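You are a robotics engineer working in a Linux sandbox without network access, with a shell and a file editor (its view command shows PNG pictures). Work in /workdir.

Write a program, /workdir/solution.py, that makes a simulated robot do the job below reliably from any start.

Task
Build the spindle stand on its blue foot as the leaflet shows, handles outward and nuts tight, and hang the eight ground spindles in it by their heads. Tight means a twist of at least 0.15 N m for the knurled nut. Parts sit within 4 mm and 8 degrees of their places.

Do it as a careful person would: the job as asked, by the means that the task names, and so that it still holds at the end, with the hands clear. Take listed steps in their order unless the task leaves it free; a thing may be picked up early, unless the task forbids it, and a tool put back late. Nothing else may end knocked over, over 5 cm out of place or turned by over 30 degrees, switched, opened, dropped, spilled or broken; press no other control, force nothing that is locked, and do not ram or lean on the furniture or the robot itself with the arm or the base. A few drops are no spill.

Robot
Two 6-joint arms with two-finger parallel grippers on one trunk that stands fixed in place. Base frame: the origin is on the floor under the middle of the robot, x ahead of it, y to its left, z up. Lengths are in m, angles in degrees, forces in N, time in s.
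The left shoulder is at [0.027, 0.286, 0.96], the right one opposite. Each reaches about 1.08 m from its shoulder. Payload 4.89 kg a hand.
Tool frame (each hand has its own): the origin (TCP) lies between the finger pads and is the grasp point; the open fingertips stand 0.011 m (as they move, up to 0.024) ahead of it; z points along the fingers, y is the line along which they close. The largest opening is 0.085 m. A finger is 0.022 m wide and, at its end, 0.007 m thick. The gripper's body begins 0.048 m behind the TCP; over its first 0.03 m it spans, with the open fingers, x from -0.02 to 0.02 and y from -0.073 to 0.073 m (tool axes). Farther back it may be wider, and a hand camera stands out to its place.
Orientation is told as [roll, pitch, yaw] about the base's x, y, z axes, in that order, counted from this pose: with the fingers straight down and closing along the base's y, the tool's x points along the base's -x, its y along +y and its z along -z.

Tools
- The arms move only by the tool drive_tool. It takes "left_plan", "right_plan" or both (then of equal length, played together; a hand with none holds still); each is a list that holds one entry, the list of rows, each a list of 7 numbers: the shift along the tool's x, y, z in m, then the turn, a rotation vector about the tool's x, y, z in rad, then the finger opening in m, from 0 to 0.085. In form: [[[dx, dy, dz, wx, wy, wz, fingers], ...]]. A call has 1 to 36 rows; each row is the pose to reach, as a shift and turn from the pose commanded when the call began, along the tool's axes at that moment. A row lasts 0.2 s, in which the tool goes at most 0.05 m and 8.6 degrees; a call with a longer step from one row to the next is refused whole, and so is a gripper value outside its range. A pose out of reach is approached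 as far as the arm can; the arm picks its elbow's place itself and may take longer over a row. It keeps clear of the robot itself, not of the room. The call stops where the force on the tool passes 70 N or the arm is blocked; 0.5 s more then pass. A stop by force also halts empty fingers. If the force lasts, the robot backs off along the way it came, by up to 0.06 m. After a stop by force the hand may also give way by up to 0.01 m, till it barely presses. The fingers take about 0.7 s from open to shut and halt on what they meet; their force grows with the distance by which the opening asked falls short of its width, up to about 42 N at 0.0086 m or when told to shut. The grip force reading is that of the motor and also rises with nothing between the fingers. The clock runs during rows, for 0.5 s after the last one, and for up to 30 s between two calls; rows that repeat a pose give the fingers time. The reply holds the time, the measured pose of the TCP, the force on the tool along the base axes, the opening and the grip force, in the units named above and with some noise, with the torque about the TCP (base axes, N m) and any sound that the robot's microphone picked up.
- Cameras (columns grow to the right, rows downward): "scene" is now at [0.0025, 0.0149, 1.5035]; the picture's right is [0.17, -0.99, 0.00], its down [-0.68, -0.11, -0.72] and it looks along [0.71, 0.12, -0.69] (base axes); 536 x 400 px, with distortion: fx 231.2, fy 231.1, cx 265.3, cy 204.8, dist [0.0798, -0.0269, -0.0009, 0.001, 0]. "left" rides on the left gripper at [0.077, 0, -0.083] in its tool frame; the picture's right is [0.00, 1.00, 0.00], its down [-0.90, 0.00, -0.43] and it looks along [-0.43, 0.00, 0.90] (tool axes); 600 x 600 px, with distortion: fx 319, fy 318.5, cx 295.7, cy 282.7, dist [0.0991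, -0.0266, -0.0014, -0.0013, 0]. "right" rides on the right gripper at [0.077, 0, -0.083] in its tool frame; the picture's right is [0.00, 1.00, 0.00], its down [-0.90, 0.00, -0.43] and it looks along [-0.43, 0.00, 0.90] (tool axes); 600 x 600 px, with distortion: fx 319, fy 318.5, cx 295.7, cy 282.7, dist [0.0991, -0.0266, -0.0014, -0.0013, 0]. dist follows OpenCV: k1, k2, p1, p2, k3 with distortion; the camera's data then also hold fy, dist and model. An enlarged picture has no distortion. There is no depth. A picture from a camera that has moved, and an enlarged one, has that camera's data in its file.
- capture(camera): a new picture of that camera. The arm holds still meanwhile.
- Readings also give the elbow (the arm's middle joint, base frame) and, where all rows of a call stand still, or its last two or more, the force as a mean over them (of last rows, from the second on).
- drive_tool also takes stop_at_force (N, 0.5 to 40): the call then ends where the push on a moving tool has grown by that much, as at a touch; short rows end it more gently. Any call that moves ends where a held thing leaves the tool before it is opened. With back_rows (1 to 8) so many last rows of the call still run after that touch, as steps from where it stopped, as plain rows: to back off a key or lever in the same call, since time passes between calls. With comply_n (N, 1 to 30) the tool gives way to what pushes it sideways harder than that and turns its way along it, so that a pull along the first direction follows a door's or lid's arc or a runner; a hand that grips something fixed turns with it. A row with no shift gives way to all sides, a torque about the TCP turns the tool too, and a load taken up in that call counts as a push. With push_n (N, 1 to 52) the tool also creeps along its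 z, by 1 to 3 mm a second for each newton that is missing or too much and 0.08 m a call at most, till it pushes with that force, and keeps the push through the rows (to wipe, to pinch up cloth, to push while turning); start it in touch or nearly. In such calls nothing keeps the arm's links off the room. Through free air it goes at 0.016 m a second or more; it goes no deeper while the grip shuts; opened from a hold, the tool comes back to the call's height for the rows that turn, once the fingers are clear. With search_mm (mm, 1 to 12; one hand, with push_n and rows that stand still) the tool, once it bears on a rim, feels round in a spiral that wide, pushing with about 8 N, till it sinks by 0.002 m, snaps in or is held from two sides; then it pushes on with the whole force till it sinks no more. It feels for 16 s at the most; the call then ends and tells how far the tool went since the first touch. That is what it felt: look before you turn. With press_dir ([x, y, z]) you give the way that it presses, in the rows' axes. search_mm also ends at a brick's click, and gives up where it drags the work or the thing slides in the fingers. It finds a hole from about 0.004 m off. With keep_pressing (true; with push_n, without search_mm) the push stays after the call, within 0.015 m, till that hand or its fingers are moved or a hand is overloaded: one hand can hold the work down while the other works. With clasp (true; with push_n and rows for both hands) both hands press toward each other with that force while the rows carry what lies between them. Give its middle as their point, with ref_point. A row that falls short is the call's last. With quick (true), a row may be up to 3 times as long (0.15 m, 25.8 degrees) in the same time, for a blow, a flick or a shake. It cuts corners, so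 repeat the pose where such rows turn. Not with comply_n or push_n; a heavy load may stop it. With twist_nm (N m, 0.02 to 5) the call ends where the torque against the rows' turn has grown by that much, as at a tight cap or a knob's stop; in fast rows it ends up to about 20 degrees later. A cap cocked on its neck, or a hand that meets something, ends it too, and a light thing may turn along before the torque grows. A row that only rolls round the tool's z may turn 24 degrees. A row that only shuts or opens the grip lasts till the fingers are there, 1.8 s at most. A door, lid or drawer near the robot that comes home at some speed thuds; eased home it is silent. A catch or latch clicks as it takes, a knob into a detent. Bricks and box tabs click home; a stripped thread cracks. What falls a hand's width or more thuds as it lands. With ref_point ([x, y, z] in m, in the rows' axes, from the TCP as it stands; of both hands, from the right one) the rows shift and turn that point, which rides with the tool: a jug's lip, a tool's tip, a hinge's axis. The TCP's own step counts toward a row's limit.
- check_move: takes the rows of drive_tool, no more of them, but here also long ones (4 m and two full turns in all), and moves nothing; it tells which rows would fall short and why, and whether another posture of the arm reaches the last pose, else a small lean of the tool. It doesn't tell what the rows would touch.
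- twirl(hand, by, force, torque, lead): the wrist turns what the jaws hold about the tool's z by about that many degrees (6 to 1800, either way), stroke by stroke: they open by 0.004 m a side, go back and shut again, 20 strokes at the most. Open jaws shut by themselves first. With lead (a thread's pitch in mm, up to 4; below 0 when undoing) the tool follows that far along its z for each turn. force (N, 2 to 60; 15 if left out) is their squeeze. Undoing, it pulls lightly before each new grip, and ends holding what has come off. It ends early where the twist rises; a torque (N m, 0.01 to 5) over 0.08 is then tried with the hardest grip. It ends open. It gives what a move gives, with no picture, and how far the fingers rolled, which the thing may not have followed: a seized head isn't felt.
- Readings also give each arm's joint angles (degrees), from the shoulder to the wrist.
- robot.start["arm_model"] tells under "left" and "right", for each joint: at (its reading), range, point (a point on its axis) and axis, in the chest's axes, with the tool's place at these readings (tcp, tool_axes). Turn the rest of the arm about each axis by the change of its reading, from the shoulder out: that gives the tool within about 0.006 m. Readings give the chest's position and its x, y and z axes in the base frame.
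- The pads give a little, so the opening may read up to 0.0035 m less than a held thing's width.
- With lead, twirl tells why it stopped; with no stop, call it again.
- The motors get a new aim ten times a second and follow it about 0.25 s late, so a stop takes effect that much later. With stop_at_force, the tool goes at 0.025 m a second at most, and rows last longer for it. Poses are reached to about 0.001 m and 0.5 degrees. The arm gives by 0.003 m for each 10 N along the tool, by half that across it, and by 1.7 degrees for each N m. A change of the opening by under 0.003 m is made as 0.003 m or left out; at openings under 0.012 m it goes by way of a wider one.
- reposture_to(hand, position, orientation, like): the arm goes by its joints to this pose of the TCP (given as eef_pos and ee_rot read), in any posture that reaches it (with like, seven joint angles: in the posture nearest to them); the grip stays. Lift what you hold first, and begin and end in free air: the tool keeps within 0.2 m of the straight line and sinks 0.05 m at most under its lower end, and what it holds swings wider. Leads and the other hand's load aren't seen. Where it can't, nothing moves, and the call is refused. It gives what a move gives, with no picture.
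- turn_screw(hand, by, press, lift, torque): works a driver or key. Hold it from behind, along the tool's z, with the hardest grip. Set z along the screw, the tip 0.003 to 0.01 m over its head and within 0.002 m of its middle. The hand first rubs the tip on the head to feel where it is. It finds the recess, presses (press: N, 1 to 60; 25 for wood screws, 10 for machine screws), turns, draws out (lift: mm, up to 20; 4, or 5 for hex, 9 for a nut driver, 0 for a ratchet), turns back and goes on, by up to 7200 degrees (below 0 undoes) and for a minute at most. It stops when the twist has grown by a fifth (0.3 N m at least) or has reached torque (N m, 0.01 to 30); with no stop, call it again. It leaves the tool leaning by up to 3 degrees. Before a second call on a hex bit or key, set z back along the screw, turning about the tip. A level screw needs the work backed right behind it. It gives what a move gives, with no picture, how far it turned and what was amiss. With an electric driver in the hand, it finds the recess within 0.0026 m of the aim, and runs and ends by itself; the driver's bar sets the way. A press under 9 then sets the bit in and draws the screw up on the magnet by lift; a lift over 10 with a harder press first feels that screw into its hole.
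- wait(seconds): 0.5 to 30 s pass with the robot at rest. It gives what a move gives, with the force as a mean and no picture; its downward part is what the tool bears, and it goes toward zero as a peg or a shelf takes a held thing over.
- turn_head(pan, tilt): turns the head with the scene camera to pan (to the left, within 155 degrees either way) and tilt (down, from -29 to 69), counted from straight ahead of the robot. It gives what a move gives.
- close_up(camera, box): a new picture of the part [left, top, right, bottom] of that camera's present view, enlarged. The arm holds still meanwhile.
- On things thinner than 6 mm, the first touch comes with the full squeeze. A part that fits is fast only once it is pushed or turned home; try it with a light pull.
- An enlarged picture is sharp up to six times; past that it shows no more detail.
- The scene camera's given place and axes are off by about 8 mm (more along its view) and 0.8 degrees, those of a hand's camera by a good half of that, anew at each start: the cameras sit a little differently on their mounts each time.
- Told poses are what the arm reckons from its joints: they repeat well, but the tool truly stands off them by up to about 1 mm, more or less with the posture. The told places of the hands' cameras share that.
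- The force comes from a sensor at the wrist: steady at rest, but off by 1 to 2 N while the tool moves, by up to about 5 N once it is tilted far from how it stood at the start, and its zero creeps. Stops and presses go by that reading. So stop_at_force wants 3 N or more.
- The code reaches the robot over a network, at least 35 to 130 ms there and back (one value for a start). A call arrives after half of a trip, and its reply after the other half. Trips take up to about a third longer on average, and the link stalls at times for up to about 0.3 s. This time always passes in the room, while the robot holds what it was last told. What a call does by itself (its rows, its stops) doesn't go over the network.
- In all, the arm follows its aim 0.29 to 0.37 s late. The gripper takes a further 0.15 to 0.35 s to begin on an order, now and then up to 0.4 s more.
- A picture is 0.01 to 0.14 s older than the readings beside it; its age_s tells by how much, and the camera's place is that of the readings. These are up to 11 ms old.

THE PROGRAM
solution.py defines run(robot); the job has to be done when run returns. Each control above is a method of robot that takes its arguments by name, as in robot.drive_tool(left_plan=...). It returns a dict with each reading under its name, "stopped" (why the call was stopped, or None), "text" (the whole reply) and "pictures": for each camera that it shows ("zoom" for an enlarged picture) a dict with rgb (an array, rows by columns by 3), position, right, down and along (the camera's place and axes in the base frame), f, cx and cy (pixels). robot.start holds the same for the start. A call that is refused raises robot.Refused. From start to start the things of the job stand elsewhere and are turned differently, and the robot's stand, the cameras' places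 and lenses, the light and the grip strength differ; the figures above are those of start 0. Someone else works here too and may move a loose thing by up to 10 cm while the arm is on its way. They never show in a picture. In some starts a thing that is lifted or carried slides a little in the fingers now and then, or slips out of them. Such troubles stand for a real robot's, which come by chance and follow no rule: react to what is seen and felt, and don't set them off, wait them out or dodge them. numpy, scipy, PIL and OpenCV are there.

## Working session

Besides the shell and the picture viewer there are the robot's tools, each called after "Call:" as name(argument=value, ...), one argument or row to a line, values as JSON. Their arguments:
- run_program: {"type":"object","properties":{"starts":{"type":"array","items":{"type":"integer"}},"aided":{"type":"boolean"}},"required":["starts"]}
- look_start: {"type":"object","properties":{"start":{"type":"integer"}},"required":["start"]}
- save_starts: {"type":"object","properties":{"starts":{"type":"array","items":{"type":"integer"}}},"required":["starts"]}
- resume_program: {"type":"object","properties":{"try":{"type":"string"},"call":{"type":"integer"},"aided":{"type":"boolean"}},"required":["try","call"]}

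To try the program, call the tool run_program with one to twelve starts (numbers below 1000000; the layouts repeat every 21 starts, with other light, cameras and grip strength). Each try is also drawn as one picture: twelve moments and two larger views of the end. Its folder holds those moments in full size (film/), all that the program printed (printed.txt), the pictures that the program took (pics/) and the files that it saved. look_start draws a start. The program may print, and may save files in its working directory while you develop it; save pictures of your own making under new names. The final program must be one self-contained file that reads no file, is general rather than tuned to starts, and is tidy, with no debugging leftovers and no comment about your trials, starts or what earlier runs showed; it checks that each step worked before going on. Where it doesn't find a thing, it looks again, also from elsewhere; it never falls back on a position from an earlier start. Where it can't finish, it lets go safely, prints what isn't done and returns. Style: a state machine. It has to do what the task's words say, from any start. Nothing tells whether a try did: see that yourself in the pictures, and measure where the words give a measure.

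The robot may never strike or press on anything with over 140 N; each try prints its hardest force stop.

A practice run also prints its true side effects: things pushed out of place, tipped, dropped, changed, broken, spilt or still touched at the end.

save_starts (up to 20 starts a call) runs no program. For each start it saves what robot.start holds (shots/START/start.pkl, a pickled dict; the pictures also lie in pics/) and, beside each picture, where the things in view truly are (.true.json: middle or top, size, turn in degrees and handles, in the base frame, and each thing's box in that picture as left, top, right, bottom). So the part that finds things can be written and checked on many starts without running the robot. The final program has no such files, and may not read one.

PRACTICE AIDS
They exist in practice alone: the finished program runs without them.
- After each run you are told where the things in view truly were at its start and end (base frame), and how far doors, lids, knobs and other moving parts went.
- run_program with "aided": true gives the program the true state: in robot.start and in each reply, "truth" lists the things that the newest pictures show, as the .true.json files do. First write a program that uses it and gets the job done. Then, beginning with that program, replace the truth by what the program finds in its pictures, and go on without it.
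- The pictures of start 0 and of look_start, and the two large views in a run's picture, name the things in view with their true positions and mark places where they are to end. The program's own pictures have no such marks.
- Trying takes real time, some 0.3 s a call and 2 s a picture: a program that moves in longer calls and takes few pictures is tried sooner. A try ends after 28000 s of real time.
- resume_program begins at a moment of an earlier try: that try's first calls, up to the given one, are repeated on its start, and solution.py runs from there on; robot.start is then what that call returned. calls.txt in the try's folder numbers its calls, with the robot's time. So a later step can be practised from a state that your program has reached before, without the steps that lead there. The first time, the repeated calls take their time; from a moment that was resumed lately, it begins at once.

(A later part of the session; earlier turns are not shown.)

```bash
cd /workdir && cat src/30_arm.py src/40_parts.py
```

```text
# ---------------------------------------------------------------- arms

ROW_SHIFT, ROW_TURN, MOST_ROWS, RESTING_ROWS = 0.045, 8.0, 36, 2
FULL_OPEN = 0.085
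USUAL_BENCH = 0.74
MOVING_JOINTS = [0, 1, 3, 4, 5, 6]
JOINT_MARGINS, WRIST_BEND = np.radians([5, 5, 14, 3, 5, 6]), np.radians([22, 138])
CAMERA, WRIST, LINK_RADIUS = np.array([0.077, 0.0, -0.083]), np.array([0.0, 0.0, -0.242]), 0.055
NO_LOAD = np.zeros((0, 3))


def fingertip_lead(width):
    """How far the fingertips stand ahead of the TCP at this opening."""
    return float(np.interp(width, [0, 0.02, 0.04, 0.06, 0.085], [0.024, 0.0237, 0.0218, 0.0182, 0.011]))


def hand_balls(width):
    """Centres (tool frame) and radii of points and balls that outline the hand and its camera."""
    half, lead = width / 2, fingertip_lead(width)
    pad = [(half + out, lead - back) for out, backs in ((0, (0, 0.004, 0.008, 0.014, 0.02)), (0.0035, [0]), (0.007, [0]),
                                                        (0.01, [0.003]), (0.013, (0.006, 0.01, 0.014, 0.019, 0.025, 0.038)))
           for back in backs]
    lever = [(half + 0.031, lead - 0.046), ((half + 0.098) / 2, (lead - 0.124) / 2), (0.068, -0.078)]
    link = [(half + 0.008, lead - 0.04), (0.024, -0.048), (0.04, -0.07)]
    points = [(x, side * y, z) for side in (-1, 1)
              for outline, run in ((pad, np.linspace(-0.011, 0.011, 7)), (lever, (-0.012, 0, 0.012)), (link, (-0.02, 0.02)))
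              for y, z in outline for x in run]
    points += [(x, y, z) for x, z in ((0.064, -0.088), (0.085, -0.08), (0.097, -0.108), (-0.057, -0.08), (-0.057, -0.125))
               for y in (-0.028, -0.01, 0.01, 0.028)]
    body = [(0, 0, z) for z in np.arange(-0.115, -0.27, -0.025)]
    return np.array(points + body), np.array([0.0] * len(points) + [0.042] * len(body))


def thinned(poses, step):
    """As few of a dense run of poses as the limits of a row allow, without the first."""
    rows = poses[:1]
    for pose, following in zip(poses[1:], poses[2:]):
        if norm(following.p - rows[-1].p) > step or turn_between(following, rows[-1]) > ROW_TURN:
            rows.append(pose)
    return rows[1:] + poses[-1:]


def told_pose(readings, side):
    turn = Rotation.from_euler("xyz", readings[f"{side}_ee_rot"], degrees=True).as_matrix()
    return Pose(readings[f"{side}_eef_pos"], turn @ FINGERS_DOWN)


class Link:
    """The calls to the robot; keeps the newest of every reading."""

    def __init__(self, robot):
        self.robot = robot
        self.readings = dict(robot.start)

    def call(self, name, **arguments):
        try:
            reply = getattr(self.robot, name)(**arguments)
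        except self.robot.Refused as refusal:
            raise Setback(f"{name} was refused: {refusal}")
        self.readings.update(reply)
        return reply


class Arm:
    """One arm: its kinematics, its moves and its camera."""

    def __init__(self, link, side):
        self.link, self.side = link, side
        model = link.robot.start["arm_model"][side]
        chest = np.array(link.robot.start["chest position"])
        self.q0 = np.radians(model["at"])[MOVING_JOINTS]
        self.limits = np.radians(model["range"])[MOVING_JOINTS]
        self.easy = self.limits + np.outer(JOINT_MARGINS, [1, -1])
        self.easy[4] = WRIST_BEND
        self.points = np.array(model["point"])[MOVING_JOINTS] + chest
        self.axes = unit(np.array(model["axis"])[MOVING_JOINTS])
        self.tool0 = Pose(np.array(model["tcp"]) + chest,
                          Rotation.from_matrix(np.array(model["tool_axes"]).T).as_matrix())
        self.base = level(self.points[0])
        self.opening, self.load = FULL_OPEN, NO_LOAD
        self.mount = np.zeros(6)
        self.gains = np.ones(3)
        self.top = USUAL_BENCH

    def reading(self, name):
        return np.array(self.link.readings[f"{self.side}_{name}"], float)

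    @property
    def pose(self):
        return told_pose(self.link.readings, self.side)

    @property
    def joints(self):
        return np.radians(self.reading("joint angles"))[MOVING_JOINTS]

    @property
    def width(self):
        return float(self.reading("width"))

    @property
    def force(self):
        return self.reading("force")

    def forward(self, q):
        """The tool's pose, and a point and the axis of each joint, at joint angles q."""
        frame, points, axes = Pose(np.zeros(3)), [], []
        for point, axis, change in zip(self.points, self.axes, q - self.q0):
            points.append(frame(point))
            axes.append(frame.R @ axis)
            turn = rotation(axis * change)
            frame = frame @ Pose(point - turn @ point, turn)
        return frame @ self.tool0, np.array(points), np.array(axes)

    def solve(self, goal, q):
        """Joint angles for a pose, followed on from q; None if it is out of reach."""
        q = q.copy()
        for _ in range(60):
            tool, points, axes = self.forward(q)
            error = np.r_[goal.p - tool.p, 0.3 * cv2.Rodrigues(goal.R @ tool.R.T)[0].ravel()]
            if norm(error) < 2e-4:
                return q
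            J = np.vstack([np.cross(axes, tool.p - points).T, 0.3 * axes.T])
            step = np.linalg.solve(J.T @ J + 1e-5 * np.eye(6), J.T @ error)
            q += step * min(1.0, 0.35 / np.abs(step).max())
            q[2] = max(q[2], self.limits[2, 0])
        return None

    def strain(self, q):
        """How far joint angles lie outside the range in which the arm moves freely."""
        return max(0.0, (self.easy[:, 0] - q).max(), (q - self.easy[:, 1]).max())

    def posture(self, goal):
        """Joint angles that reach a pose without strain, or None."""
        start = self.tool0.turned(swing(self.tool0.R[:, 2], goal.R[:, 2]))
        q = self.solve(Pose(goal.p, start.R), self.q0)
        q = None if q is None else self.solve(goal, q)
        if q is None:
            return None
        q[5] = wrap(q[5], 2 * np.pi)
        return None if self.strain(q) else q

    def links(self, q):
        """Points along the arm from its elbow to its wrist."""
        tool, points, _ = self.forward(q)
        ends = [*points[2:5], tool(WRIST)]
        return np.vstack([np.linspace(a, b, count, endpoint=False) for a, b, count in zip(ends, ends[1:], (8, 3, 3))])

    def balls(self, postures):
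        """For each posture, the centres of balls that outline the arm, its hand and its load; and their radii."""
        hand, radii = hand_balls(self.opening or self.width)
        centres = np.array([np.vstack([self.forward(q)[0](np.vstack([hand, self.load])), self.links(q)]) for q in postures])
        radii = np.r_[radii, np.full(len(self.load), 0.006)]
        return centres, np.r_[radii, np.full(centres.shape[1] - len(radii), LINK_RADIUS)]

    def reaches(self, *goals):
        return all(self.posture(goal) is not None for goal in goals)

    def bearing(self, point):
        return heading(point - self.base)

    def plan(self, poses, origin):
        """Poses as the rows of a call, counted from `origin`."""
        back = origin.inverse()
        rows = [[float(v) for v in (*back(pose.p), *rotation_vector(back.R @ pose.R), self.opening)] for pose in poses]
        return {f"{self.side}_plan": [rows]}

    def drive(self, poses, origin=None, **options):
        """Play poses in one call; returns why it was stopped, or None."""
        return self.link.call("drive_tool", **self.plan(poses, origin or self.pose), **options)["stopped"]

    def play(self, poses, checked=False, **options):
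        """Play any number of poses, if so wished after the robot's own check; returns why they were stopped."""
        origin = self.pose
        while poses:
            turned = [turn_between(origin, pose) > 165 for pose in poses[:MOST_ROWS]]
            count = turned.index(True) if any(turned) else len(turned)
            if checked:
                verdict = self.link.call("check_move", **self.plan(poses[:count], origin))["text"]
                if "fall short" in verdict:
                    raise Setback(verdict)
            stopped = self.drive(poses[:count], origin, **options)
            if stopped:
                return stopped
            origin, poses = poses[count - 1], poses[count:]
        return None

    def fly(self, poses):
        """Play poses through free air and come to rest; a stop is a setback."""
        stopped = self.play(poses + poses[-1:] * RESTING_ROWS, checked=len(poses) > 4)
        if stopped:
            raise Setback(f"the {self.side} arm was stopped: {stopped}")
        if norm(self.pose.p - poses[-1].p) > 0.012:
            raise Setback(f"the {self.side} arm fell short of its goal")

    def move(self, goal, step=ROW_SHIFT):
        """Go a short, straight way through free air."""
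        start = self.pose
        turn = rotation_vector(goal.R @ start.R.T)
        count = int(max(1, np.ceil(norm(goal.p - start.p) / step), np.ceil(np.degrees(norm(turn)) / ROW_TURN)))
        self.fly([start.turned(turn * t).shifted((goal.p - start.p) * t) for t in np.arange(1, count + 1) / count])

    def shift(self, shift, step=0.02, **options):
        """Shift the commanded pose; returns whether the call was stopped."""
        origin = self.pose
        count = int(np.clip(np.ceil(norm(shift) / step), 1, MOST_ROWS - 1))
        poses = [origin.shifted(np.asarray(shift) * k / count) for k in range(1, count + 1)]
        return bool(self.drive(poses + poses[-1:], origin, **options))

    def settle(self, goal, point=(0, 0, 0), within=0.0006, along=Z, tries=4):
        """Bring a point that rides with the tool to where the goal puts it, closely across `along`."""
        for _ in range(tries):
            pose = self.pose
            error = goal(point) - pose(point)
            across = error - (error @ along) * along
            if turn_between(goal, pose) > 0.6 or norm(error) > 0.002:
                self.move(goal, step=0.02)
            elif norm(across) > within:
                self.shift(0.7 * across)
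            else:
                break

    def feel(self, push, radius):
        """Press down and feel round for a hole."""
        down = [float(v) for v in self.pose.R.T @ -Z]
        self.drive([self.pose] * 2, push_n=push, search_mm=1000 * radius, press_dir=down)

    def grip(self, opening):
        """Open or shut the fingers in place; returns the width that they come to."""
        self.opening, self.load = opening, NO_LOAD
        self.drive([self.pose])
        return self.width

    def view(self, picture):
        return View(picture, self.mount, self.gains, self.pose, self.width)

    def look(self):
        return self.view(self.link.call("capture", camera=self.side)["pictures"][self.side])

    def camera(self):
        """The geometry of the camera's present view, without taking a picture."""
        first = self.link.robot.start
        moved = self.pose @ told_pose(first, self.side).inverse()
        picture = dict(first["pictures"][self.side])
        picture.update({name: moved.R @ picture[name] for name in ("right", "down", "along")},
                       position=moved(picture["position"]))
        return self.view(picture)

    def look_at(self, points, margin=12):
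        """An enlarged picture that shows these points."""
        camera = self.camera()
        pixels = camera.project(np.reshape(points, (-1, 3)))
        low, high = pixels.min(0) - margin, pixels.max(0) + margin
        size = np.array(camera.image.shape[1::-1])
        side = float(np.clip((high - low).max(), 100, size.min()))
        corner = np.clip((low + high - side) / 2, 0, size - side)
        box = [int(v) for v in (*corner, *(corner + side))]
        return self.view(self.link.call("close_up", camera=self.side, box=box)["pictures"]["zoom"])


def viewpoint(target, distance, axes, slant=12):
    """The tool's pose from which its camera sees a target, `slant` off the fingers' direction."""
    return Pose(target - axes @ (distance * about(Y, -slant) @ Z + CAMERA), axes)

# ---------------------------------------------------------------- the parts

# The stand's frame lies level with the tops of the foot's sockets, x along the foot.
FOOT_HEIGHT, BOARD_HEIGHT, SOCKET_DEPTH = 0.034, 0.010, 0.030
CORNERS = np.array([[x, y, 0] for y in (0.05, -0.05) for x in (-0.095, 0.095)])
HOLES = np.array([[x, y, 0] for y in (0.022, -0.022) for x in (-0.054, -0.018, 0.018, 0.054)])
LEG_SIDE, LEG_BAR, LEG_LENGTH = 0.012, 0.130, 0.160
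PLATE_THICKNESS, BAR_WIDTH, BAR_HEIGHT = 0.006, 0.018, 0.010
PLATE_TOP = LEG_BAR - SOCKET_DEPTH + PLATE_THICKNESS
HANDLE_TOP, HANDLE_ENDS = PLATE_TOP + BAR_HEIGHT, (1, -1)
STUD_TIP = LEG_LENGTH - SOCKET_DEPTH
SHANK, SPINDLE_LENGTH = 0.112, 0.140

# The rack's frame lies on its board, in the middle of the row of legs, x toward the spindles.
RACK_BOARD = [(0.053, 0.0, 0.153, 0.134)]
BLOCK_HEIGHT = 0.022
RACK_RELIEF = [(0.0, 0.0, 0.015, 0.12, BLOCK_HEIGHT), (0.12, 0.0, 0.07, 0.128, 0.028),
               *((-0.068, y, 0.0035, 0.0035, 0.012) for y in (0.09, 0.03, -0.03, -0.09))]
LEG_SLOTS = [Pose([0, y, 0]) for y in (0.09, 0.03, -0.03, -0.09)]
SPINDLE_SLOTS = [Pose([0.05, y, 0.022], about(Y, 90)) for y in np.arange(-3.5, 4) * 0.032]

FOOT_BOXES = [(0.0, 0.0, 0.125, 0.08)]
PLATE_BOXES = [(0.0, 0.0, 0.108, 0.064)]
HANDLE_BOXES = [(0.0, 0.0, 0.009, 0.062), (0.0335, 0.0, 0.004, 0.03),
                (0.02, 0.03, 0.012, 0.004), (0.02, -0.03, 0.012, 0.004)]


def socket_shape(eye, centre=np.zeros(3), count=8):
    return joined([rectangle(centre, 0.0062, 0.0062, count, 1), rectangle(centre, 0.012, 0.012, count)])


def leg_place(corner):
    return Pose(CORNERS[corner] - SOCKET_DEPTH * Z)


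def foot_with(legs):
    """A shape of the foot's sockets, with legs in some of them."""
    def shape(eye):
        return joined([*(socket_shape(eye, corner, 5) for k, corner in enumerate(CORNERS) if k not in legs),
                       *(rectangle(CORNERS[k], 0.012, 0.012, 5) for k in legs),
                       *(leg_shape(leg_place(k).inverse()(eye)).placed(leg_place(k)) for k in legs)])
    return shape


def foot_outline(eye):
    return joined([foot_with([])(eye), rectangle(-0.02 * Z, 0.125, 0.08, 12)])


def leg_shape(eye):
    """A leg's upper part; its frame lies at its lower end, z toward the stud."""
    return joined([bar_outline(eye, 0.0058, 0.035, LEG_BAR, 16), rectangle(LEG_BAR * Z, 0.0058, 0.0058, 3),
                   rod_outline(eye, 0.003, LEG_BAR + 0.004, LEG_LENGTH - 0.004, 5)])


def spindle_shape(eye):
    """A spindle's frame lies at its tip, z toward the head."""
    return joined([rod_outline(eye, 0.004, 0.003, SHANK - 0.003, 16),
                   rod_outline(eye, 0.006, SHANK + 0.002, SPINDLE_LENGTH - 0.002, 6),
                   end_outline(eye, 0.003, 0.0, -1), end_outline(eye, 0.0055, SPINDLE_LENGTH, 1)])


def end_outline(eye, radius, z, side):
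    """The arc that bounds a cylinder's upper (side 1) or lower (side -1) end, as seen from `eye`."""
    facing = (eye[2] - z) * side > 0
    middle = heading(eye) + (180 if facing else 0)
    angles = np.radians(middle + np.linspace(-50, 50, 5))
    out = np.c_[np.cos(angles), np.sin(angles), np.zeros(5)]
    sight = unit(z * Z - eye)
    return Edges(z * Z + radius * out, np.cross(Z, out), unit(side * Z - side * sight[2] * sight))


def rack_shape(eye):
    parts = [(leg_shape, slot) for slot in LEG_SLOTS] + [(spindle_shape, slot) for slot in SPINDLE_SLOTS]
    return joined([shape(slot.inverse()(eye)).placed(slot) for shape, slot in parts])


def block_shape(eye):
    """The rack's block, once the legs are out of it."""
    return joined([rectangle(BLOCK_HEIGHT * Z, 0.0145, 0.1195, 8),
                   *(rectangle(slot(BLOCK_HEIGHT * Z), 0.0065, 0.0065, 4, 1) for slot in LEG_SLOTS)])


def hole_shape(eye):
    return circle(np.zeros(3), 0.0045, 24)


def slab_side(eye, middle, run, out, depth):
    """The outline of one side of a slab: its lower edge if that side shows from the eye, else its upper one."""
    middle = middle - (depth - 0.0003 if (eye - middle) @ out > 0 else 0.0003) * Z
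    return segment(middle - run, middle + run, out, 12)


def plate_with(handles, spindles):
    """A shape of the plate with some handles and spindles; its frame lies in the middle of its upper face."""
    def shape(eye):
        parts = [slab_side(eye, 0.064 * out, 0.08 * X, out, PLATE_THICKNESS) for out in (Y, -Y)]
        parts += [slab_side(eye, 0.086 * end * X + BAR_HEIGHT * Z, 0.035 * Y, -end * X, BAR_HEIGHT) if end in handles
                  else slab_side(eye, 0.108 * end * X, 0.05 * Y, end * X, PLATE_THICKNESS) for end in HANDLE_ENDS]
        parts += [circle(hole + (SPINDLE_LENGTH - SHANK) * Z, 0.0015, 6, 1) if k in spindles else circle(hole, 0.0045, 12)
                  for k, hole in enumerate(HOLES)]
        return joined(parts)
    return shape


def plate_shape(eye):
    return joined([*(circle(hole, 0.0045, 12) for hole in HOLES), *(circle(corner, 0.00375, 10) for corner in CORNERS),
                   rectangle(np.zeros(3), 0.108, 0.064, 10)])


def handle_shape(eye):
    """A handle's frame lies in the middle of its bar's upper face, x toward the loop."""
    loop = Pose([0.0335, 0, -0.005], about(X, 90))
    return joined([circle(0.05 * Y, 0.0038, 16), circle(-0.05 * Y, 0.0038, 16),
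                   segment([-0.009, -0.062, 0], [-0.009, 0.062, 0], -X, 14),
                   segment([0.009, -0.062, 0], [0.009, 0.062, 0], X, 14),
                   *(segment([-0.009, y, 0], [0.009, y, 0], y * Y, 4) for y in (-0.062, 0.062)),
                   rod_outline(loop.inverse()(eye), 0.004, -0.02, 0.02, 6).placed(loop)])


def rod_points(length):
    return np.linspace(0, length, 9)[:, None] * Z


def box_corners(half_x, half_y, low, high):
    return np.array(list(product((-half_x, half_x), (-half_y, half_y), (low, high))))


def find_flat(views, test, boxes, centre, half, cell, yaws, rim):
    """The best place for a flat thing of one colour, and a score up to 1."""
    plan = Plan(centre, half, cell)
    return plan.match(plan.votes(views, test), boxes, yaws, rim)


def follow(views, shape, pose, reach, turn, spread):
    """Look for a shape near a pose; returns its fitted pose and how well the pictures bear it out."""
    if reach > 0.003:
        pose = scan(views, shape, pose, reach, turn)
    pose = refine(views, shape, pose, spread)
    return pose, agreement(views, shape, pose)


def calibrate(views, poses, shape):
    """A camera's mount, from views of one thing that was fitted in each alone; and the misfit left."""
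    traces, models = [], []
    for view, pose in zip(views, poses):
        models.append(seen_from(view, shape, pose))
        traces.append(Trace(view, models[-1].placed(pose), 0.0008, 1))
    start = Pose(poses[0].p, about(Z, poses[0].yaw))

    def misses(x):
        for view in views:
            view.correct(x[:6])
        return np.concatenate([trace.misses(displaced(start, x[6:])(model.points))
                               for trace, model in zip(traces, models)])

    spread = np.r_[leeway(0.006, 0.006, 0.008, 0.7, 0.7, 0.7), leeway(0.02, 0.02, 0.02, 0.1, 0.1, 3)]
    x = robust_solve(misses, robust_solve(misses, np.zeros(12), spread), spread)
    left = np.abs(misses(x))
    return x[:6], displaced(start, x[6:]), float(np.percentile(left[np.isfinite(left)], 80))
```

```bash
cd /workdir && cat src/50_bench.py
```

```text
# ---------------------------------------------------------------- the workplace

TRAVEL, LOW_TRAVEL, LOADED_SHIFT = 0.25, 0.055, 0.026
TABLE_TINTS = (0.02, -0.2)
PARKED = {"left": Pose([0.52, 0.48, 1.1], tool_axes()), "right": Pose([0.48, -0.42, 1.08], tool_axes())}


def distances(points, boxes):
    """How far each point is from the nearest of some boxes, each a pose and half sizes."""
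    least = np.full(np.shape(points)[:-1], np.inf)
    for box, half in boxes:
        outside = np.maximum(np.abs(box.inverse()(points)) - half, 0)
        least = np.minimum(least, np.sqrt((outside * outside).sum(-1)))
    return least


def room(poses, width, boxes):
    """For each pose of a hand, its least distance from the boxes."""
    centres, radii = hand_balls(width)
    return (distances(np.array([pose(centres) for pose in poses]), boxes) - radii).min(1)


class Bench:
    """What is known of the workplace, and ways to look at it and to move about in it."""

    def __init__(self, robot):
        self.link = Link(robot)
        self.left, self.right = Arm(self.link, "left"), Arm(self.link, "right")
        self.stand = self.rack = None
        self.standing_legs, self.loose_nuts = [], []
        self.legs_in, self.handles_on, self.nuts_on, self.nuts_tight, self.spindles_in = [], [], [], [], []
        self.plate_on = False

    @property
    def top(self):
        return self.left.top

    # -- room

    def tall_things(self):
        leg = (0.007, 0.007, LEG_LENGTH / 2)
        boxes = [(pose @ Pose(Z * LEG_LENGTH / 2), leg) for pose in self.standing_legs]
        if self.rack is not None:
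            boxes.append((self.rack @ Pose([0.29, 0.0, 0.1]), (0.05, 0.18, 0.12)))
        if self.stand is not None:
            boxes += [(self.stand @ Pose(corner - 0.015 * Z), (0.012, 0.012, 0.015)) for corner in CORNERS]
            boxes += [(self.stand @ Pose(CORNERS[k] + 0.05 * Z), leg) for k in self.legs_in]
            if self.plate_on:
                boxes.append((self.stand @ Pose(0.117 * Z), (0.108, 0.064, 0.018)))
            boxes += [(self.stand @ Pose([0.12 * end, 0, 0.111]), (0.013, 0.034, 0.005)) for end in self.handles_on]
        return boxes

    def all_things(self, arm):
        """The tall things and the low ones, at the heights at which this arm sees them."""
        front = 0.42 if self.rack is None else self.rack.p[0] - 0.2
        boxes = self.tall_things() + [(Pose([front + 0.5, 0, arm.top - 0.1]), (0.5, 2.0, 0.1))]
        if self.stand is not None:
            boxes.append((Pose(at_height(self.stand.p, arm.top), self.stand.R), (0.125, 0.08, 0.014)))
        if self.rack is not None:
            rack = Pose(at_height(self.rack.p, arm.top + BOARD_HEIGHT), self.rack.R)
            boxes += [(rack @ Pose([x, y, 0]), (a, b, height)) for x, y, a, b, height in RACK_RELIEF]
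            boxes.append((rack @ Pose([0.053, 0, -BOARD_HEIGHT]), (0.153, 0.134, BOARD_HEIGHT)))
            neighbour = Pose([front + 0.36, rack.p[1] - 0.68, arm.top - 0.1])
            boxes.append((neighbour, (0.5, 0.5, 0.1)))
        return boxes

    def other(self, arm):
        return self.right if arm is self.left else self.left

    def allows(self, arm, *poses):
        """Whether the arm reaches these poses with its links clear of everything."""
        for pose in poses:
            q = arm.posture(pose)
            if q is None or distances(arm.links(q), self.all_things(arm)).min() < LINK_RADIUS + 0.01:
                return False
        return True

    def gaps(self, arm, postures):
        """For each posture, how far the arm and its load are from all things and from the other arm."""
        centres, radii = arm.balls(postures)
        (others,), their_radii = self.other(arm).balls([self.other(arm).joints])
        apart = [(cdist(own, others) - their_radii).min(1) for own in centres]
        return (np.minimum(distances(centres, self.all_things(arm)), apart) - radii).min(1)

    def climb(self, arm, q, height):
        """Postures from q up to a height, drawing back where the reach or the room needs it."""
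        way, gap = [q], self.gaps(arm, [q])[0]
        while len(way) < 30:
            pose = arm.forward(way[-1])[0]
            if pose.p[2] >= height:
                break
            back, out = unit(level(arm.base - pose.p)), -pose.R[:, 2]
            compass = [about(Z, angle) @ back for angle in (0, 45, -45, 90, -90, 135, -135, 180)]
            for direction in (Z, Z + 0.5 * back, Z + out, out, *(rise * Z + aside for rise in (1, 0.3) for aside in compass)):
                q = arm.solve(pose.shifted(0.02 * unit(direction)), way[-1])
                if q is not None and arm.strain(q) <= arm.strain(way[-1]):
                    wider = self.gaps(arm, [q])[0]
                    if wider >= min(gap, 0.02) - 0.002:
                        way, gap = way + [q], wider
                        break
            else:
                break
        return way

    def route(self, arm, start, end):
        """Three runs of postures from one posture to another: up, across by the joints, and down."""
        for height in self.top + TRAVEL + np.arange(0, 0.21, 0.05):
            up, down = self.climb(arm, start, height), self.climb(arm, end, height)[::-1]
            count = int(np.degrees(np.abs(down[0] - up[-1]) * [2, 2, 2, 1, 1, 0.7]).max()) + 2
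            across = np.linspace(up[-1], down[0], count)
            gaps = self.gaps(arm, [*across[::3], across[-1]])
            if gaps.min() >= max(min(0.03, gaps[0] - 0.003, gaps[-1] - 0.003), 0.012):
                return up, across, down
        raise Setback(f"there is no free way for the {arm.side} arm")

    def low_route(self, arm, start, end):
        """Three runs of postures for a load: up, straight across no higher than is needed, and down; or None."""
        first, last = arm.forward(start)[0], arm.forward(end)[0]
        count = int(max(norm(level(last.p - first.p)) / 0.012, np.degrees(np.abs(end - start)).max() / 2.5)) + 2
        run, guides = 0.012 * np.arange(count), np.linspace(start, end, count)
        line = [Pose(level(p), arm.forward(q)[0].R) for p, q in zip(np.linspace(first.p, last.p, count), guides)]
        at_start, at_end = np.minimum(self.gaps(arm, [start, end]) - 0.002, 0.02)
        needs = np.minimum(np.minimum(at_start + 0.25 * run, 0.018 + 0.25 * run[::-1]), 0.025)

        def posture(k, z, need):
            q = arm.solve(line[k].shifted(z * Z), guides[k])
            easy = q is not None and arm.strain(q) <= max(arm.strain(start), 0.03)
            return q if easy and self.gaps(arm, [q])[0] >= need else None

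        outline = np.vstack([hand_balls(arm.width)[0], arm.load])
        heights = np.max([first.p[2] - run, last.p[2] - run[::-1],
                          [self.top + LOW_TRAVEL - pose(outline)[:, 2].min() for pose in line]], axis=0)
        for k in [*range(count), *reversed(range(count)), *range(count)]:
            z = next((z for z in heights[k] + np.arange(0, 0.25, 0.008) if posture(k, z, needs[k]) is not None), None)
            if z is None:
                return None
            heights = np.maximum(heights, z - np.abs(run - run[k]))
        runs = [[posture(0, z, at_start) for z in np.arange(first.p[2], heights[0] + 0.004, 0.008)],
                [posture(k, z, need) for k, (z, need) in enumerate(zip(heights, needs))],
                [posture(-1, z, at_end) for z in np.arange(last.p[2], heights[-1] + 0.004, 0.008)[::-1]]]
        return None if any(q is None for run in runs for q in run) else runs

    def go(self, arm, goal, opening=None):
        """Travel to a pose through free air; slowly and low over the bench with a part in the hand."""
        if opening is not None:
            arm.opening = opening
        loaded = arm.opening == 0
        step = LOADED_SHIFT if loaded else ROW_SHIFT
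        if norm(level(goal.p - arm.pose.p)) < 0.03 and turn_between(goal, arm.pose) < 10:
            return arm.move(goal, step)
        start, end = arm.solve(arm.pose, arm.joints), arm.posture(goal)
        start = arm.joints if start is None else start
        if end is None:
            raise Setback(f"the {arm.side} arm cannot reach its goal")
        rows = []
        for run in (loaded and self.low_route(arm, start, end)) or self.route(arm, start, end):
            if len(run) > 1:
                rows += rows[-1:] + thinned([arm.forward(q)[0] for q in run], step)
        arm.fly(rows[:-1] + [goal])

    def park(self, arm):
        if norm(arm.pose.p - PARKED[arm.side].p) > 0.02:
            self.go(arm, PARKED[arm.side])

    def call_up(self, arm):
        """Make way for one arm by parking the other."""
        self.park(self.other(arm))
        return arm

    def clear(self, arm, keep_hold=False):
        """Let go, unless told to keep hold, and rise straight up out of the work."""
        if arm.opening == 0 and not keep_hold:
            arm.grip(min(arm.width + 0.012, FULL_OPEN))
        if arm.pose.R[2, 2] > -0.6 and not keep_hold:
            arm.shift(-0.04 * arm.pose.R[:, 2], stop_at_force=15)
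        way = self.climb(arm, arm.joints, self.top + TRAVEL)
        if len(way) > 1:
            told = arm.forward(way[0])[0].inverse() @ arm.pose
            arm.play([arm.forward(q)[0] @ told for q in way[1:]], stop_at_force=20)

    def stand_aside(self, arm):
        """Take a part in the left hand up and out of the other hand's view of the stand."""
        here = arm.pose
        self.go(arm, Pose([min(here.p[0], 0.64), self.stand.p[1] + 0.28, self.top + TRAVEL + 0.06], here.R))

    def put_down(self, arm):
        """Lower what the hand still holds onto the bench beside the stand, and let go."""
        if arm.opening == 0 and arm.width > 0.003:
            self.clear(arm, keep_hold=True)
            spot = self.stand.p + [0.02, 0.27, 0] if arm is self.left else self.rack([0, -0.22, 0])
            self.go(arm, Pose(at_height(spot, self.top + TRAVEL), arm.pose.R))
            arm.shift(-TRAVEL * Z, stop_at_force=6)
            arm.grip(arm.width + 0.015)

    def vantage(self, arm, target, distance, lean=0, turn=0, roll=0):
        """A free pose within reach from which the arm's camera sees the target, or None."""
        for farther, more in product((1.0, 1.2, 1.45), range(0, 61, 10)):
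            axes = tool_axes(arm.bearing(target) + turn, min(lean + more, 60), roll)
            pose = viewpoint(target, distance * farther, axes)
            if room([pose], FULL_OPEN, self.all_things(arm))[0] > 0.025 and self.allows(arm, pose):
                return pose
        return None

    def visit(self, arm, target, distance, opening=FULL_OPEN, **how):
        """Take the arm's camera to where it sees a place."""
        pose = self.vantage(arm, target, distance, **how)
        if pose is None:
            raise Setback(f"the {arm.side} camera cannot get a view of the place")
        self.go(arm, pose, 0 if arm.opening == 0 else opening)

    def view(self, arm, target, distance, **how):
        self.visit(arm, target, distance, **how)
        return arm.look()

    def views(self, arm, target, distance):
        """Pictures of a place from one side after another, for as long as they are asked for."""
        for lean, turn, farther in ((0, 0, 1.0), (25, 30, 1.15), (25, -30, 1.15)):
            if self.vantage(arm, target, distance * farther, lean, turn) is not None:
                yield self.view(arm, target, distance * farther, lean=lean, turn=turn)

    def without_stand(self, view):
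        """The picture, with the stand's upper part left out."""
        view.hide(self.stand(box_corners(0.142, 0.072, PLATE_TOP - 0.012, STUD_TIP + 0.008)))
        return view

    # -- the stand

    def foot_in(self, view, near, half):
        """The foot's pose as one picture shows it, or None."""
        centre = at_height(near, self.top + 0.012)
        pose, score = find_flat([view], is_blue, FOOT_BOXES, centre, half, 0.004, np.arange(-180, 0, 3), 0.02)
        if score < 0.4:
            return None
        yaw = pose.yaw if self.stand is None else self.stand.yaw + wrap(pose.yaw - self.stand.yaw, 180)
        pose = scan([view], foot_outline, Pose(at_height(pose.p, self.top + FOOT_HEIGHT), about(Z, yaw)), 0.012, 3, 0.018)
        pose, share = follow([view], foot_with(self.legs_in), pose, 0, 0, leeway(0.004, 0.004, 0.006, 1, 1, 2))
        note("foot", pose.p, pose.yaw, score, share)
        return pose if share > 0.45 else None

    def balance(self, arm, view, foot):
        """Take a camera's colour cast from the bare table round the foot."""
        plan = Plan(at_height(foot.p, self.top), 0.2, 0.004)
        colours, seen = plan.colours(view)
        beyond = (np.abs(foot.inverse()(plan.points))[..., :2] - [0.125, 0.08]).max(-1)
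        red, blue, _ = tints(colours[seen & (beyond > 0.012) & (beyond < 0.035)])
        if len(red) > 100:
            cast = np.clip([np.median(red), np.median(blue)] - np.array(TABLE_TINTS), -0.3, 0.3)
            change = np.exp([-cast[0], 0, -cast[1]], dtype=np.float32)
            arm.gains, view.image = arm.gains * change, view.image * change

    def find_foot(self):
        """Look for the foot all over the bench."""
        for place in ([0.76, 0.17], [0.72, 0.4], [0.72, -0.05]):
            target = np.array([*place, self.top])
            for view in self.views(self.left, target, 0.42):
                foot = self.foot_in(view, target, 0.45)
                if foot is not None:
                    self.stand = Pose(at_height(foot.p, self.top + FOOT_HEIGHT), about(Z, foot.yaw))
                    self.balance(self.left, view, foot)
                    return
        raise Setback("the foot was not found")

    def calibrate(self, arm):
        """Find how the arm's camera truly sits on it, from views of the foot; returns the foot's pose."""
        arm.mount, views, poses = np.zeros(6), [], []
        for lean, turn, roll in ((0, 0, 90), (0, 0, 0), (0, 0, -90), (35, -25, -30), (45, 0, 0), (35, 25, 30)):
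            if self.vantage(arm, self.stand.p, 0.25, lean, turn, roll) is None:
                continue
            view = self.view(arm, self.stand.p, 0.25, lean=lean, turn=turn, roll=roll)
            foot = self.foot_in(view, self.stand.p, 0.3)
            if foot is not None:
                views.append(view)
                poses.append(foot)
        if len(views) < 4:
            raise Setback("too few pictures showed the foot")
        mount, foot, misfit = calibrate(views, poses, foot_with([]))
        note("calibrated", arm.side, len(views), mount[:3] * 1e3, np.degrees(mount[3:]), foot.p, foot.yaw, misfit)
        if misfit > 0.0009:
            raise Setback("the foot did not stay in one place")
        self.balance(arm, views[1], foot)
        arm.mount, arm.top = mount, foot.p[2] - FOOT_HEIGHT
        return Pose(foot.p, about(Z, foot.yaw))

    def follow_plate(self, view, reach=0.006):
        """Measure the stand again by the plate that lies on it."""
        guess = self.stand @ Pose(PLATE_TOP * Z)
        plate, share = follow([view], plate_with(self.handles_on, self.spindles_in), guess, reach, 1, leeway(0.002, 0.002, yaw=0.4))
        note("stand by plate", (plate.p - guess.p) * 1e3, plate.yaw - guess.yaw, share)
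        if share < 0.4:
            raise Setback("the stand is no longer where it was")
        self.stand = plate @ Pose(-PLATE_TOP * Z)

    # -- the rack

    def find_rack(self):
        """Look for the board that holds the legs and the spindles; a finer measurement stays if it agrees."""
        target = at_height(self.stand.p - [0.02, 0.3, 0] if self.rack is None else self.rack.p, self.top + BOARD_HEIGHT)
        for view in self.views(self.right, target, 0.4):
            if self.rack is None:
                self.balance(self.right, view, self.stand)
            rack, score = find_flat([view], is_wood, RACK_BOARD, target, 0.36, 0.004, np.arange(-30, 31, 2), 0.02)
            note("rack", rack.p, rack.yaw, score)
            if score > 0.45:
                if self.rack is None or norm(rack.p - self.rack.p) > 0.012 or turn_between(rack, self.rack) > 4:
                    self.rack = rack
                return
        raise Setback("the rack was not found")

    def follow_rack(self, view):
        """Measure the rack again with the right camera; returns whether the picture bore it out."""
        guess = Pose(at_height(self.rack.p, self.right.top + BOARD_HEIGHT), self.rack.R)
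        rack, share = follow([view], block_shape, guess, 0.012, 2, leeway(0.002, 0.002, yaw=1))
        note("rack by block", (rack.p - guess.p) * 1e3, rack.yaw - guess.yaw, share)
        if share > 0.5:
            self.rack = rack
        return share > 0.5
```

```bash
cd /workdir && cat src/55_hands.py src/60_foot.py src/62_legs.py src/64_plate.py
```

```text
# ---------------------------------------------------------------- taking hold


def sight(view, shape, pose, kept, name, reach=0.005):
    """Measure a part again just before it is taken; it may have shifted, but not along `kept`."""
    start = Pose(pose.p, rotation(swing(Z, kept)))
    inner = start.inverse() @ pose
    moved, share = follow([view], lambda eye: shape(inner.inverse()(eye)).placed(inner), start, reach, 0,
                          leeway(0.002, 0.002))
    note(name, "close", (moved.p - pose.p) * 1e3, share)
    if share < 0.5:
        raise Setback(f"the {name} is no longer where it was")
    return moved @ inner


def take(arm, grasp, approach, width, slack=0.002):
    """Close in along the fingers, feeling for obstacles, and grip a thing of a known width."""
    opening, ahead = arm.opening, grasp.R[:, 2]
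    arm.settle(grasp.shifted(-approach * ahead), along=ahead)
    for _ in range(3):
        stopped = arm.shift(grasp.p - arm.pose.p, stop_at_force=6)
        if not stopped or norm(grasp.p - arm.pose.p) < slack:
            break
        note("met", (grasp.p - arm.pose.p) * 1e3, arm.force)
        arm.shift(-0.004 * ahead)
    else:
        arm.shift(-approach * ahead)
        raise Setback("the fingers met something")
    if abs(arm.grip(0) - width) > 0.003:
        note("width", arm.width)
        arm.grip(opening)
        arm.shift(-approach * ahead)
        raise Setback("the fingers did not close on the part")


def holds(arm, width):
    return arm.opening == 0 and abs(arm.width - width) < 0.003


def check_hold(arm, width, name):
    if not holds(arm, width):
        raise Setback(f"the {name} has left the hand")


# ---------------------------------------------------------------- step 1: the foot


def plate_hold(stand):
    """Where the left hand will have to be to set the plate on a stand at this pose."""
    return Pose(stand([0, -0.05, PLATE_TOP]), tool_axes(stand.yaw + 90, 90, 90))


def in_reach(bench, stand):
    """Whether the left hand can do all the steps on a stand at this pose."""
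    places = [*(CORNERS + 0.2 * Z), *(HOLES + 0.29 * Z)]
    above = [Pose(stand(place), tool_axes(stand.yaw + 90)) for place in places]
    return abs(wrap(stand.yaw + 90)) < 25 and bench.left.reaches(plate_hold(stand), *above)


def place_for_foot(bench, views):
    """A free spot to turn the foot on, and the pose between the boards in which to build on it."""
    def taken(rgb):
        red, blue, _ = tints(rgb)
        return is_wood(rgb) | is_green(rgb) | is_yellow(rgb) | ((blue > 0.1) & (red > -0.15))

    plan = Plan(at_height(bench.rack([0, 0.3, 0]), bench.top + BOARD_HEIGHT), 0.32, 0.004)
    under_foot = (np.abs(bench.stand.inverse()(plan.points))[..., :2] < [0.135, 0.09]).all(-1)
    filled = ((plan.votes(views, taken) > 0) & ~under_foot).astype(np.uint8)
    filled = cv2.morphologyEx(filled, cv2.MORPH_OPEN, np.ones((3, 3), np.uint8))
    free = cv2.distanceTransform(1 - filled, cv2.DIST_L2, 5) * plan.cell
    ahead = plan.points[..., 0] - bench.rack.p[0]
    aside = plan.points[..., 1] - plan.points[..., 1].mean()
    worth = np.minimum(free, 0.17) - 0.3 * np.abs(ahead) - 0.05 * np.abs(aside)
    pivot = plan.points.reshape(-1, 3)[worth.argmax()]
    for forward, yaw in product(np.arange(0.02, 0.1, 0.01), (-90, -82)):
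        x = min(bench.rack.p[0] - 0.02, 0.72) + forward
        row = np.abs(plan.points[:, 0, 0] - x).argmin()
        y = plan.points[row, (np.minimum(free[row], 0.18) - 0.3 * np.abs(plan.points[row, :, 1] - pivot[1])).argmax(), 1]
        goal = Pose([x, y, bench.stand.p[2]], about(Z, yaw))
        if in_reach(bench, goal.shifted(-0.012 * X)):
            return at_height(pivot, goal.p[2]), goal
    raise Setback("there is no place for the foot within reach")


def slide_foot(bench, pivot, goal):
    """Take the foot by a socket and walk it to the goal, turning it on the way at `pivot`.

    The fingers cannot twist it against its friction outright, so it is kept gliding to and fro
    along the line from the socket to its middle, which takes no twist.
    """
    arm, foot = bench.left, bench.stand
    turn = wrap(goal.yaw - foot.yaw, 180)
    if abs(turn) < 20:
        pivot = (foot.p + goal.p) / 2
    stations = [(foot.p, 0.0), (pivot, 0.0), (pivot, turn), (goal.p, turn)]
    way = []
    for (p, a), (q, b) in zip(stations, stations[1:]):
        steps = int(np.ceil(max(norm(q - p) / 0.007, abs(b - a) / 4, 1)))
        way += [Pose(p + (q - p) * t, about(Z, foot.yaw + a + (b - a) * t)) for t in np.arange(1, steps + 1) / steps]

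    def merit(hold):
        poses = [pose @ hold for pose in [foot] + way[::-max(len(way) // 5, 1)]]
        postures = [arm.posture(pose) for pose in poses + [poses[0].shifted(0.08 * Z)]]
        if any(q is None for q in postures) or np.ptp([q[5] for q in postures]) > np.pi:
            return -np.inf
        gap = room([pose.shifted(0.03 * Z) for pose in poses], 0.05, bench.tall_things()).min()
        return min(gap, 0.03) - 0.004 * abs(postures[0][5]) - 0.02 * norm(poses[0].p - arm.base)

    holds = [Pose(corner + 0.004 * Z, tool_axes(head)) for corner in CORNERS for head in (0, 90, 180, 270)]
    hold = max(holds, key=merit)
    if merit(hold) == -np.inf:
        raise Setback("the foot is out of reach")
    bench.go(arm, (foot @ hold).shifted(0.035 * Z), 0.05)
    socket = foot @ Pose(level(hold.p))
    seen, share = follow([arm.look()], socket_shape, socket, 0.006, 0, leeway(0.003, 0.003))
    if share < 0.5:
        raise Setback("the foot is no longer where it was")
    take(arm, (foot @ hold).shifted(seen.p - socket.p), 0.035, 0.024)
    held = foot.inverse() @ arm.pose
    strokes = [pose @ Pose(0.011 * (-1) ** k * unit(level(held.p))) for k, pose in enumerate(way)] + way[-1:]
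    stopped = arm.play([pose @ held for pose in strokes for _ in range(2)])
    note("slid", arm.width, arm.reading("wrist_torque"))
    bench.stand = arm.pose @ held.inverse()
    arm.grip(0.05)
    arm.shift(0.06 * Z)
    if stopped:
        raise Setback("the foot stuck")


def measure_foot(bench):
    """Look at the bare foot again; keeps its pose with x to the robot's right."""
    for view in bench.views(bench.left, bench.stand.p, 0.27):
        foot = bench.foot_in(view, bench.stand.p, 0.3)
        if foot is not None:
            foot = refine([view], foot_with([]), Pose(at_height(foot.p, bench.top + FOOT_HEIGHT), about(Z, foot.yaw)),
                          leeway(0.003, 0.003, yaw=2))
            bench.stand = Pose(foot.p, about(Z, wrap(foot.yaw + 90, 180) - 90))
            return
    raise Setback("the foot was lost from view")


# ---------------------------------------------------------------- step 2: the legs


def leg_end(eye):
    """A leg's lower end: its outline and the lower edges of the faces that are turned to the eye."""
    faces = [out for out in (X, -X, Y, -Y) if eye @ out > 0.02]
    runs = [0.005 * np.cross(Z, out) for out in faces]
    return joined([bar_outline(eye, 0.006, 0.001, 0.02, 12),
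                   *(segment(0.0057 * out - run, 0.0057 * out + run, out - Z, 10, -1) for out, run in zip(faces, runs))])


def held_leg(eye):
    return joined([leg_end(eye), leg_shape(eye)])


def leg_slide(view, leg):
    """How far a leg has slid down: to where the plain face that it turns to the camera ends."""
    face = max((X, -X, Y, -Y), key=lambda out: out @ leg.inverse()(view.pose.p))
    run = np.arange(0.03, -0.09, -0.001)
    strip = 0.006 * face + run[:, None, None] * Z + np.linspace(-0.004, 0.004, 5)[None, :, None] * np.cross(Z, face)
    colours = sample(view.smooth(1), view.project(leg(strip)))
    change = contrast(colours[:-4], colours[4:], 0, colours[:10].mean()).mean(1)
    first = int(np.argmax(change > 0.07))
    return -run[first + change[first:first + 3].argmax() + 2]


def leg_in_hand(view, leg):
    """Measure the leg in the fingers, which may have slid down in them."""
    slide = leg_slide(view, leg)
    if abs(slide) > 0.004:
        leg = leg @ Pose(-slide * Z)
    leg = refine([view], held_leg, leg, leeway(0.001, 0.001, 0.002, 1, 1), (0.003, 0.002, 0.001))
    note("leg in hand", slide * 1e3, leg.tilt, agreement([view], leg_end, leg))
    return leg


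def find_legs(bench):
    """Find the legs that stand in the rack, with the left camera."""
    missing, shares = len(CORNERS) - len(bench.legs_in), []
    for view in bench.views(bench.left, bench.rack([0.02, 0, 0.06]), 0.33):
        guess = Pose(at_height(bench.rack.p, bench.top + BOARD_HEIGHT), bench.rack.R)
        rack, share = follow([view], rack_shape, guess, 0.018, 3, leeway(0.002, 0.002, yaw=1))
        if share > 0.3:
            bench.rack = rack
            shares.append([agreement([view], leg_shape, rack @ slot, 0.001) for slot in LEG_SLOTS])
            note("legs", rack.p, rack.yaw, share, np.array(shares[-1]))
            if (np.max(shares, 0) > 0.65).sum() >= missing:
                break
    if not shares:
        raise Setback("the rack is no longer where it was")
    best = np.max(shares, 0)
    bench.standing_legs = [bench.rack @ LEG_SLOTS[k] for k in sorted(np.argsort(-best)[:missing]) if best[k] > 0.55]


def leg_grasp(bench, leg):
    """A grasp on a standing leg, with the hand leaning no more than its reach needs."""
    for lean, height, head in product(range(40, 66, 5), (0.07, 0.085, 0.1), (0, -90)):
        axes = tool_axes(leg.yaw + head, lean)
        grasp = Pose(leg(height * Z) - 0.008 * axes[:, 2], axes)
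        before = grasp.shifted(-0.045 * axes[:, 2])
        lowest = grasp.shifted(-0.006 * Z)
        if (bench.allows(bench.left, grasp, grasp.shifted(0.04 * Z))
                and room([lowest, before], 0.035, bench.all_things(bench.left)).min() > 0.008
                and lowest(CAMERA)[2] > bench.stand.p[2] + 0.034):
            return grasp
    raise Setback("the leg is out of reach")


def fetch_leg(bench):
    """Take the nearest leg from the rack; returns its pose in the hand."""
    arm = bench.left
    leg = bench.standing_legs.pop(0)
    grasp = leg_grasp(bench, leg)
    bench.go(arm, grasp.shifted(-0.045 * grasp.R[:, 2]), 0.035)
    seen, share = follow([arm.look()], leg_shape, leg, 0, 0, leeway(0.0005, 0.001))
    note("leg", (seen.p - leg.p) * 1e3, share)
    if share < 0.4:
        raise Setback("the leg is no longer where it was")
    take(arm, grasp.shifted(seen.p - leg.p), 0.04, LEG_SIDE)
    held = arm.pose.inverse() @ seen
    arm.load = held(rod_points(LEG_LENGTH))
    arm.shift(0.04 * Z, step=0.01)
    return held


def seat_leg(bench, held, corner):
    """Put the leg in the hand into a socket."""
    arm = bench.left
    socket = bench.stand @ Pose(CORNERS[corner])

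    def hand_over(height):
        """The hand's pose that puts the leg upright, square with the socket and this high over it."""
        poses = [socket @ Pose(height * Z, about(Z, turn)) @ held.inverse() for turn in (0, 90, 180, 270)]
        return max(poses, key=lambda pose: pose.R[0, 2])

    def depth():
        return (socket.p - (arm.pose @ held).p)[2]

    bench.go(arm, hand_over(0.07))
    check_hold(arm, LEG_SIDE, "leg")
    held = arm.pose.inverse() @ leg_in_hand(arm.look(), arm.pose @ held)
    arm.move(hand_over(0.025), step=0.02)
    check_hold(arm, LEG_SIDE, "leg")
    view = arm.look()
    socket, share = follow([view], socket_shape, socket, 0.005, 0, leeway(0.002, 0.002))
    note("hover", (socket.p - bench.stand(CORNERS[corner])) * 1e3, share)
    if share < 0.5:
        raise Setback("the socket is no longer where it was")
    held = arm.pose.inverse() @ leg_in_hand(view, arm.pose @ held)
    for attempt in range(8):
        arm.settle(hand_over(0.003), held.p, within=0.0003)
        touched = arm.shift(-0.015 * Z, step=0.003, stop_at_force=5)
        note("down", touched, ((arm.pose @ held).p - socket.p) * 1e3, arm.force)
        if depth() > 0.006:
            break
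        check_hold(arm, LEG_SIDE, "leg")
        view = arm.look_at([socket(0.014 * d) for d in (X, -X, Y, -Y)] + [socket(0.02 * Z)], 6)
        socket = refine([view], socket_shape, socket, leeway(0.0005, 0.0005))
        leg = arm.pose @ held
        end = scan([view], leg_end, Pose(at_height(leg.p, socket.p[2]), leg.R), 0.009, step=0.0005)
        end = refine([view], leg_end, end, leeway(0.001, 0.001), (0.0008, 0.0005))
        note("touch", (end.p - socket.p) * 1e3, agreement([view], socket_shape, socket), agreement([view], leg_end, end))
        if attempt and norm(level(end.p - leg.p)) > 0.0025:
            # So large a change after the first touch means that the leg has swung in the fingers.
            pads = arm.pose(0.008 * Z)
            end = Pose(end.p, rotation(swing(leg.p - pads, end.p - pads)) @ end.R)
        held = arm.pose.inverse() @ end
        if attempt >= 3 and norm(end.p - socket.p) < 0.001:
            arm.feel(6, 0.001)
            if depth() > 0.003:
                break
        arm.shift(0.004 * Z)
    else:
        raise Setback("the leg would not enter its socket")
    arm.shift(-(SOCKET_DEPTH + 0.005 - depth()) * Z, step=0.004, stop_at_force=10)
    if depth() < 0.01:
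        raise Setback("the leg sticks in its socket")
    if depth() < SOCKET_DEPTH - 0.004:
        arm.feel(20, 0.001)
    note("home", ((arm.pose @ held).p - socket.p) * 1e3, arm.force)
    arm.grip(0.035)
    arm.shift(-0.06 * arm.pose.R[:, 2])
    place = socket @ Pose(-SOCKET_DEPTH * Z)
    leg, share = follow([arm.look()], leg_shape, place, 0, 0, leeway(0.0005, 0.0005, 0.003, 0.5, 0.5))
    note("seated", (leg.p - place.p) * 1e3, leg.tilt, share)
    if share < 0.5 or norm(leg.p - place.p) > 0.003:
        raise Setback("the leg does not stand in its socket")


# ---------------------------------------------------------------- step 3: the plate

PLATE_RAILS = 0.032


def find_plate(bench):
    """The pose of the plate on its rails, with y pointing away from the robot."""
    target = at_height(bench.stand([-0.33, 0.12, 0]), bench.top + PLATE_RAILS + PLATE_THICKNESS)
    for view in bench.views(bench.left, target, 0.36):
        plate, score = find_flat([view], is_yellow, PLATE_BOXES, target, 0.3, 0.004, np.arange(-180, 0, 3), 0.016)
        plate = scan([view], plate_shape, plate, 0.009, 3, 0.009)
        plate, share = follow([view], plate_shape, plate, 0, 0, leeway(0.002, 0.002, 0.003, 1, 1, 1))
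        note("plate", score, plate.p, plate.yaw, plate.tilt, share)
        if score > 0.5 and share > 0.5:
            return plate
    raise Setback("the plate was not found")


def fetch_plate(bench):
    """Pinch the plate's near edge from a slant, and let it tip up into the fingers as they rise."""
    arm, plate = bench.left, find_plate(bench)
    slant, bite = np.radians(45), 0.018
    gap = (PLATE_THICKNESS + bite * np.sin(slant)) / np.cos(slant)
    opening = gap + 0.007
    edge = plate @ Pose([0, -0.064, -PLATE_THICKNESS])
    axes = tool_axes(90, 90 - np.degrees(slant), 90)
    forward, upward = axes[:, 2], np.cross(X, axes[:, 2])
    grasp = Pose((bite - fingertip_lead(opening)) * forward + (opening / 2 - 0.0015) * upward, axes)
    before = grasp.shifted([0, -0.034, 0.032])
    bench.go(arm, edge @ before, opening)
    view = arm.look()
    seen, share = follow([view], plate_shape, plate, 0, 0, leeway(0.001, 0.001, 0.001, yaw=0.5))
    note("plate close", seen.p, seen.yaw, share)
    if share < 0.5:
        raise Setback("the plate is no longer where it was")
    edge = seen @ Pose([0, -0.064, -PLATE_THICKNESS])
    if arm.play([edge @ grasp.shifted([0, -0.014, 0.01]), edge @ grasp], stop_at_force=7):
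        arm.move(edge @ before)
        raise Setback("the fingers met something")
    width = arm.grip(0)
    note("pinched", width, gap, arm.force, arm.reading("wrist_torque"))
    pivot, way = edge([0, 0.119, 0]), []
    for t in np.arange(1, 11) / 10:
        lifted = edge.turned(-edge.R[:, 0] * np.radians(25) * t, pivot)
        left = slant * (1 - t)
        gap = (PLATE_THICKNESS + bite * np.sin(left)) / np.cos(left)
        axes = tool_axes(90, 90 - np.degrees(left), 90)
        way.append(lifted @ Pose((bite - fingertip_lead(gap)) * axes[:, 2] + gap / 2 * np.cross(X, axes[:, 2]), axes))
    arm.play(way)
    note("tipped", arm.width, arm.force, arm.reading("wrist_torque"))
    held = way[-1].inverse() @ lifted @ Pose([0, 0.064, PLATE_THICKNESS])
    arm.load = held(np.array(list(product(np.linspace(-0.105, 0.105, 7), (-0.06, 0.0, 0.06), (-0.003,)))))
    arm.shift(0.05 * Z, step=0.01)
    note("lifted", arm.width, arm.force, arm.reading("wrist_torque"))
    return held


def seat_plate(bench, held):
    """Lower the plate over the four studs, guided by the right camera."""
    arm, eye = bench.left, bench.right
    middle = bench.stand(PLATE_TOP * Z)
    views = [bench.view(eye, middle, 0.3, lean=20, turn=turn) for turn in (-10, 35)]
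    stand, share = follow(views, foot_with(bench.legs_in), bench.stand, 0.006, 1, leeway(0.002, 0.002, 0.001, yaw=1))
    note("stand by right", stand.p, stand.yaw, share)
    if share < 0.5:
        raise Setback("the stand is no longer where it was")
    over = stand @ Pose((STUD_TIP + PLATE_THICKNESS + 0.008) * Z)
    bench.go(arm, over @ held.inverse())
    for _ in range(6):
        check_hold(arm, PLATE_THICKNESS, "plate")
        view = eye.look()
        plate = scan([view], plate_shape, arm.pose @ held, 0.012, 4, 0.005)
        plate, share = follow([view], plate_shape, plate, 0, 0, leeway(0.002, 0.002, 0.003, 2, 2, 2))
        held = arm.pose.inverse() @ plate
        miss = max(norm(level(plate(corner) - over(corner))) for corner in CORNERS)
        note("plate in hand", (plate.p - over.p) * 1e3, plate.yaw - over.yaw, plate.tilt, share, miss)
        if miss > 0.001 or plate.tilt > 0.7:
            arm.settle(over @ held.inverse(), held.p, within=0.0004)
            continue
        arm.shift(-0.041 * Z, step=0.005, stop_at_force=8)
        note("lowered", ((arm.pose @ held).p - stand.p) * 1e3, arm.force, arm.reading("wrist_torque"))
        if (arm.pose @ held).p[2] < stand.p[2] + STUD_TIP - 0.008:
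            break
        arm.move(over @ held.inverse(), step=0.01)
    else:
        raise Setback("the plate would not go over the studs")
    arm.grip(0.03)
    arm.shift(-0.05 * arm.pose.R[:, 2])
    place = stand @ Pose(PLATE_TOP * Z)
    plate, share = follow([eye.look()], plate_shape, place, 0, 0, leeway(0.002, 0.002, 0.003, 2, 2, 2))
    note("plate seated", (plate.p - place.p) * 1e3, plate.tilt, share)
    if share < 0.45 or norm(plate.p - place.p) > 0.004 or plate.tilt > 2:
        raise Setback("the plate does not lie on the legs")
```

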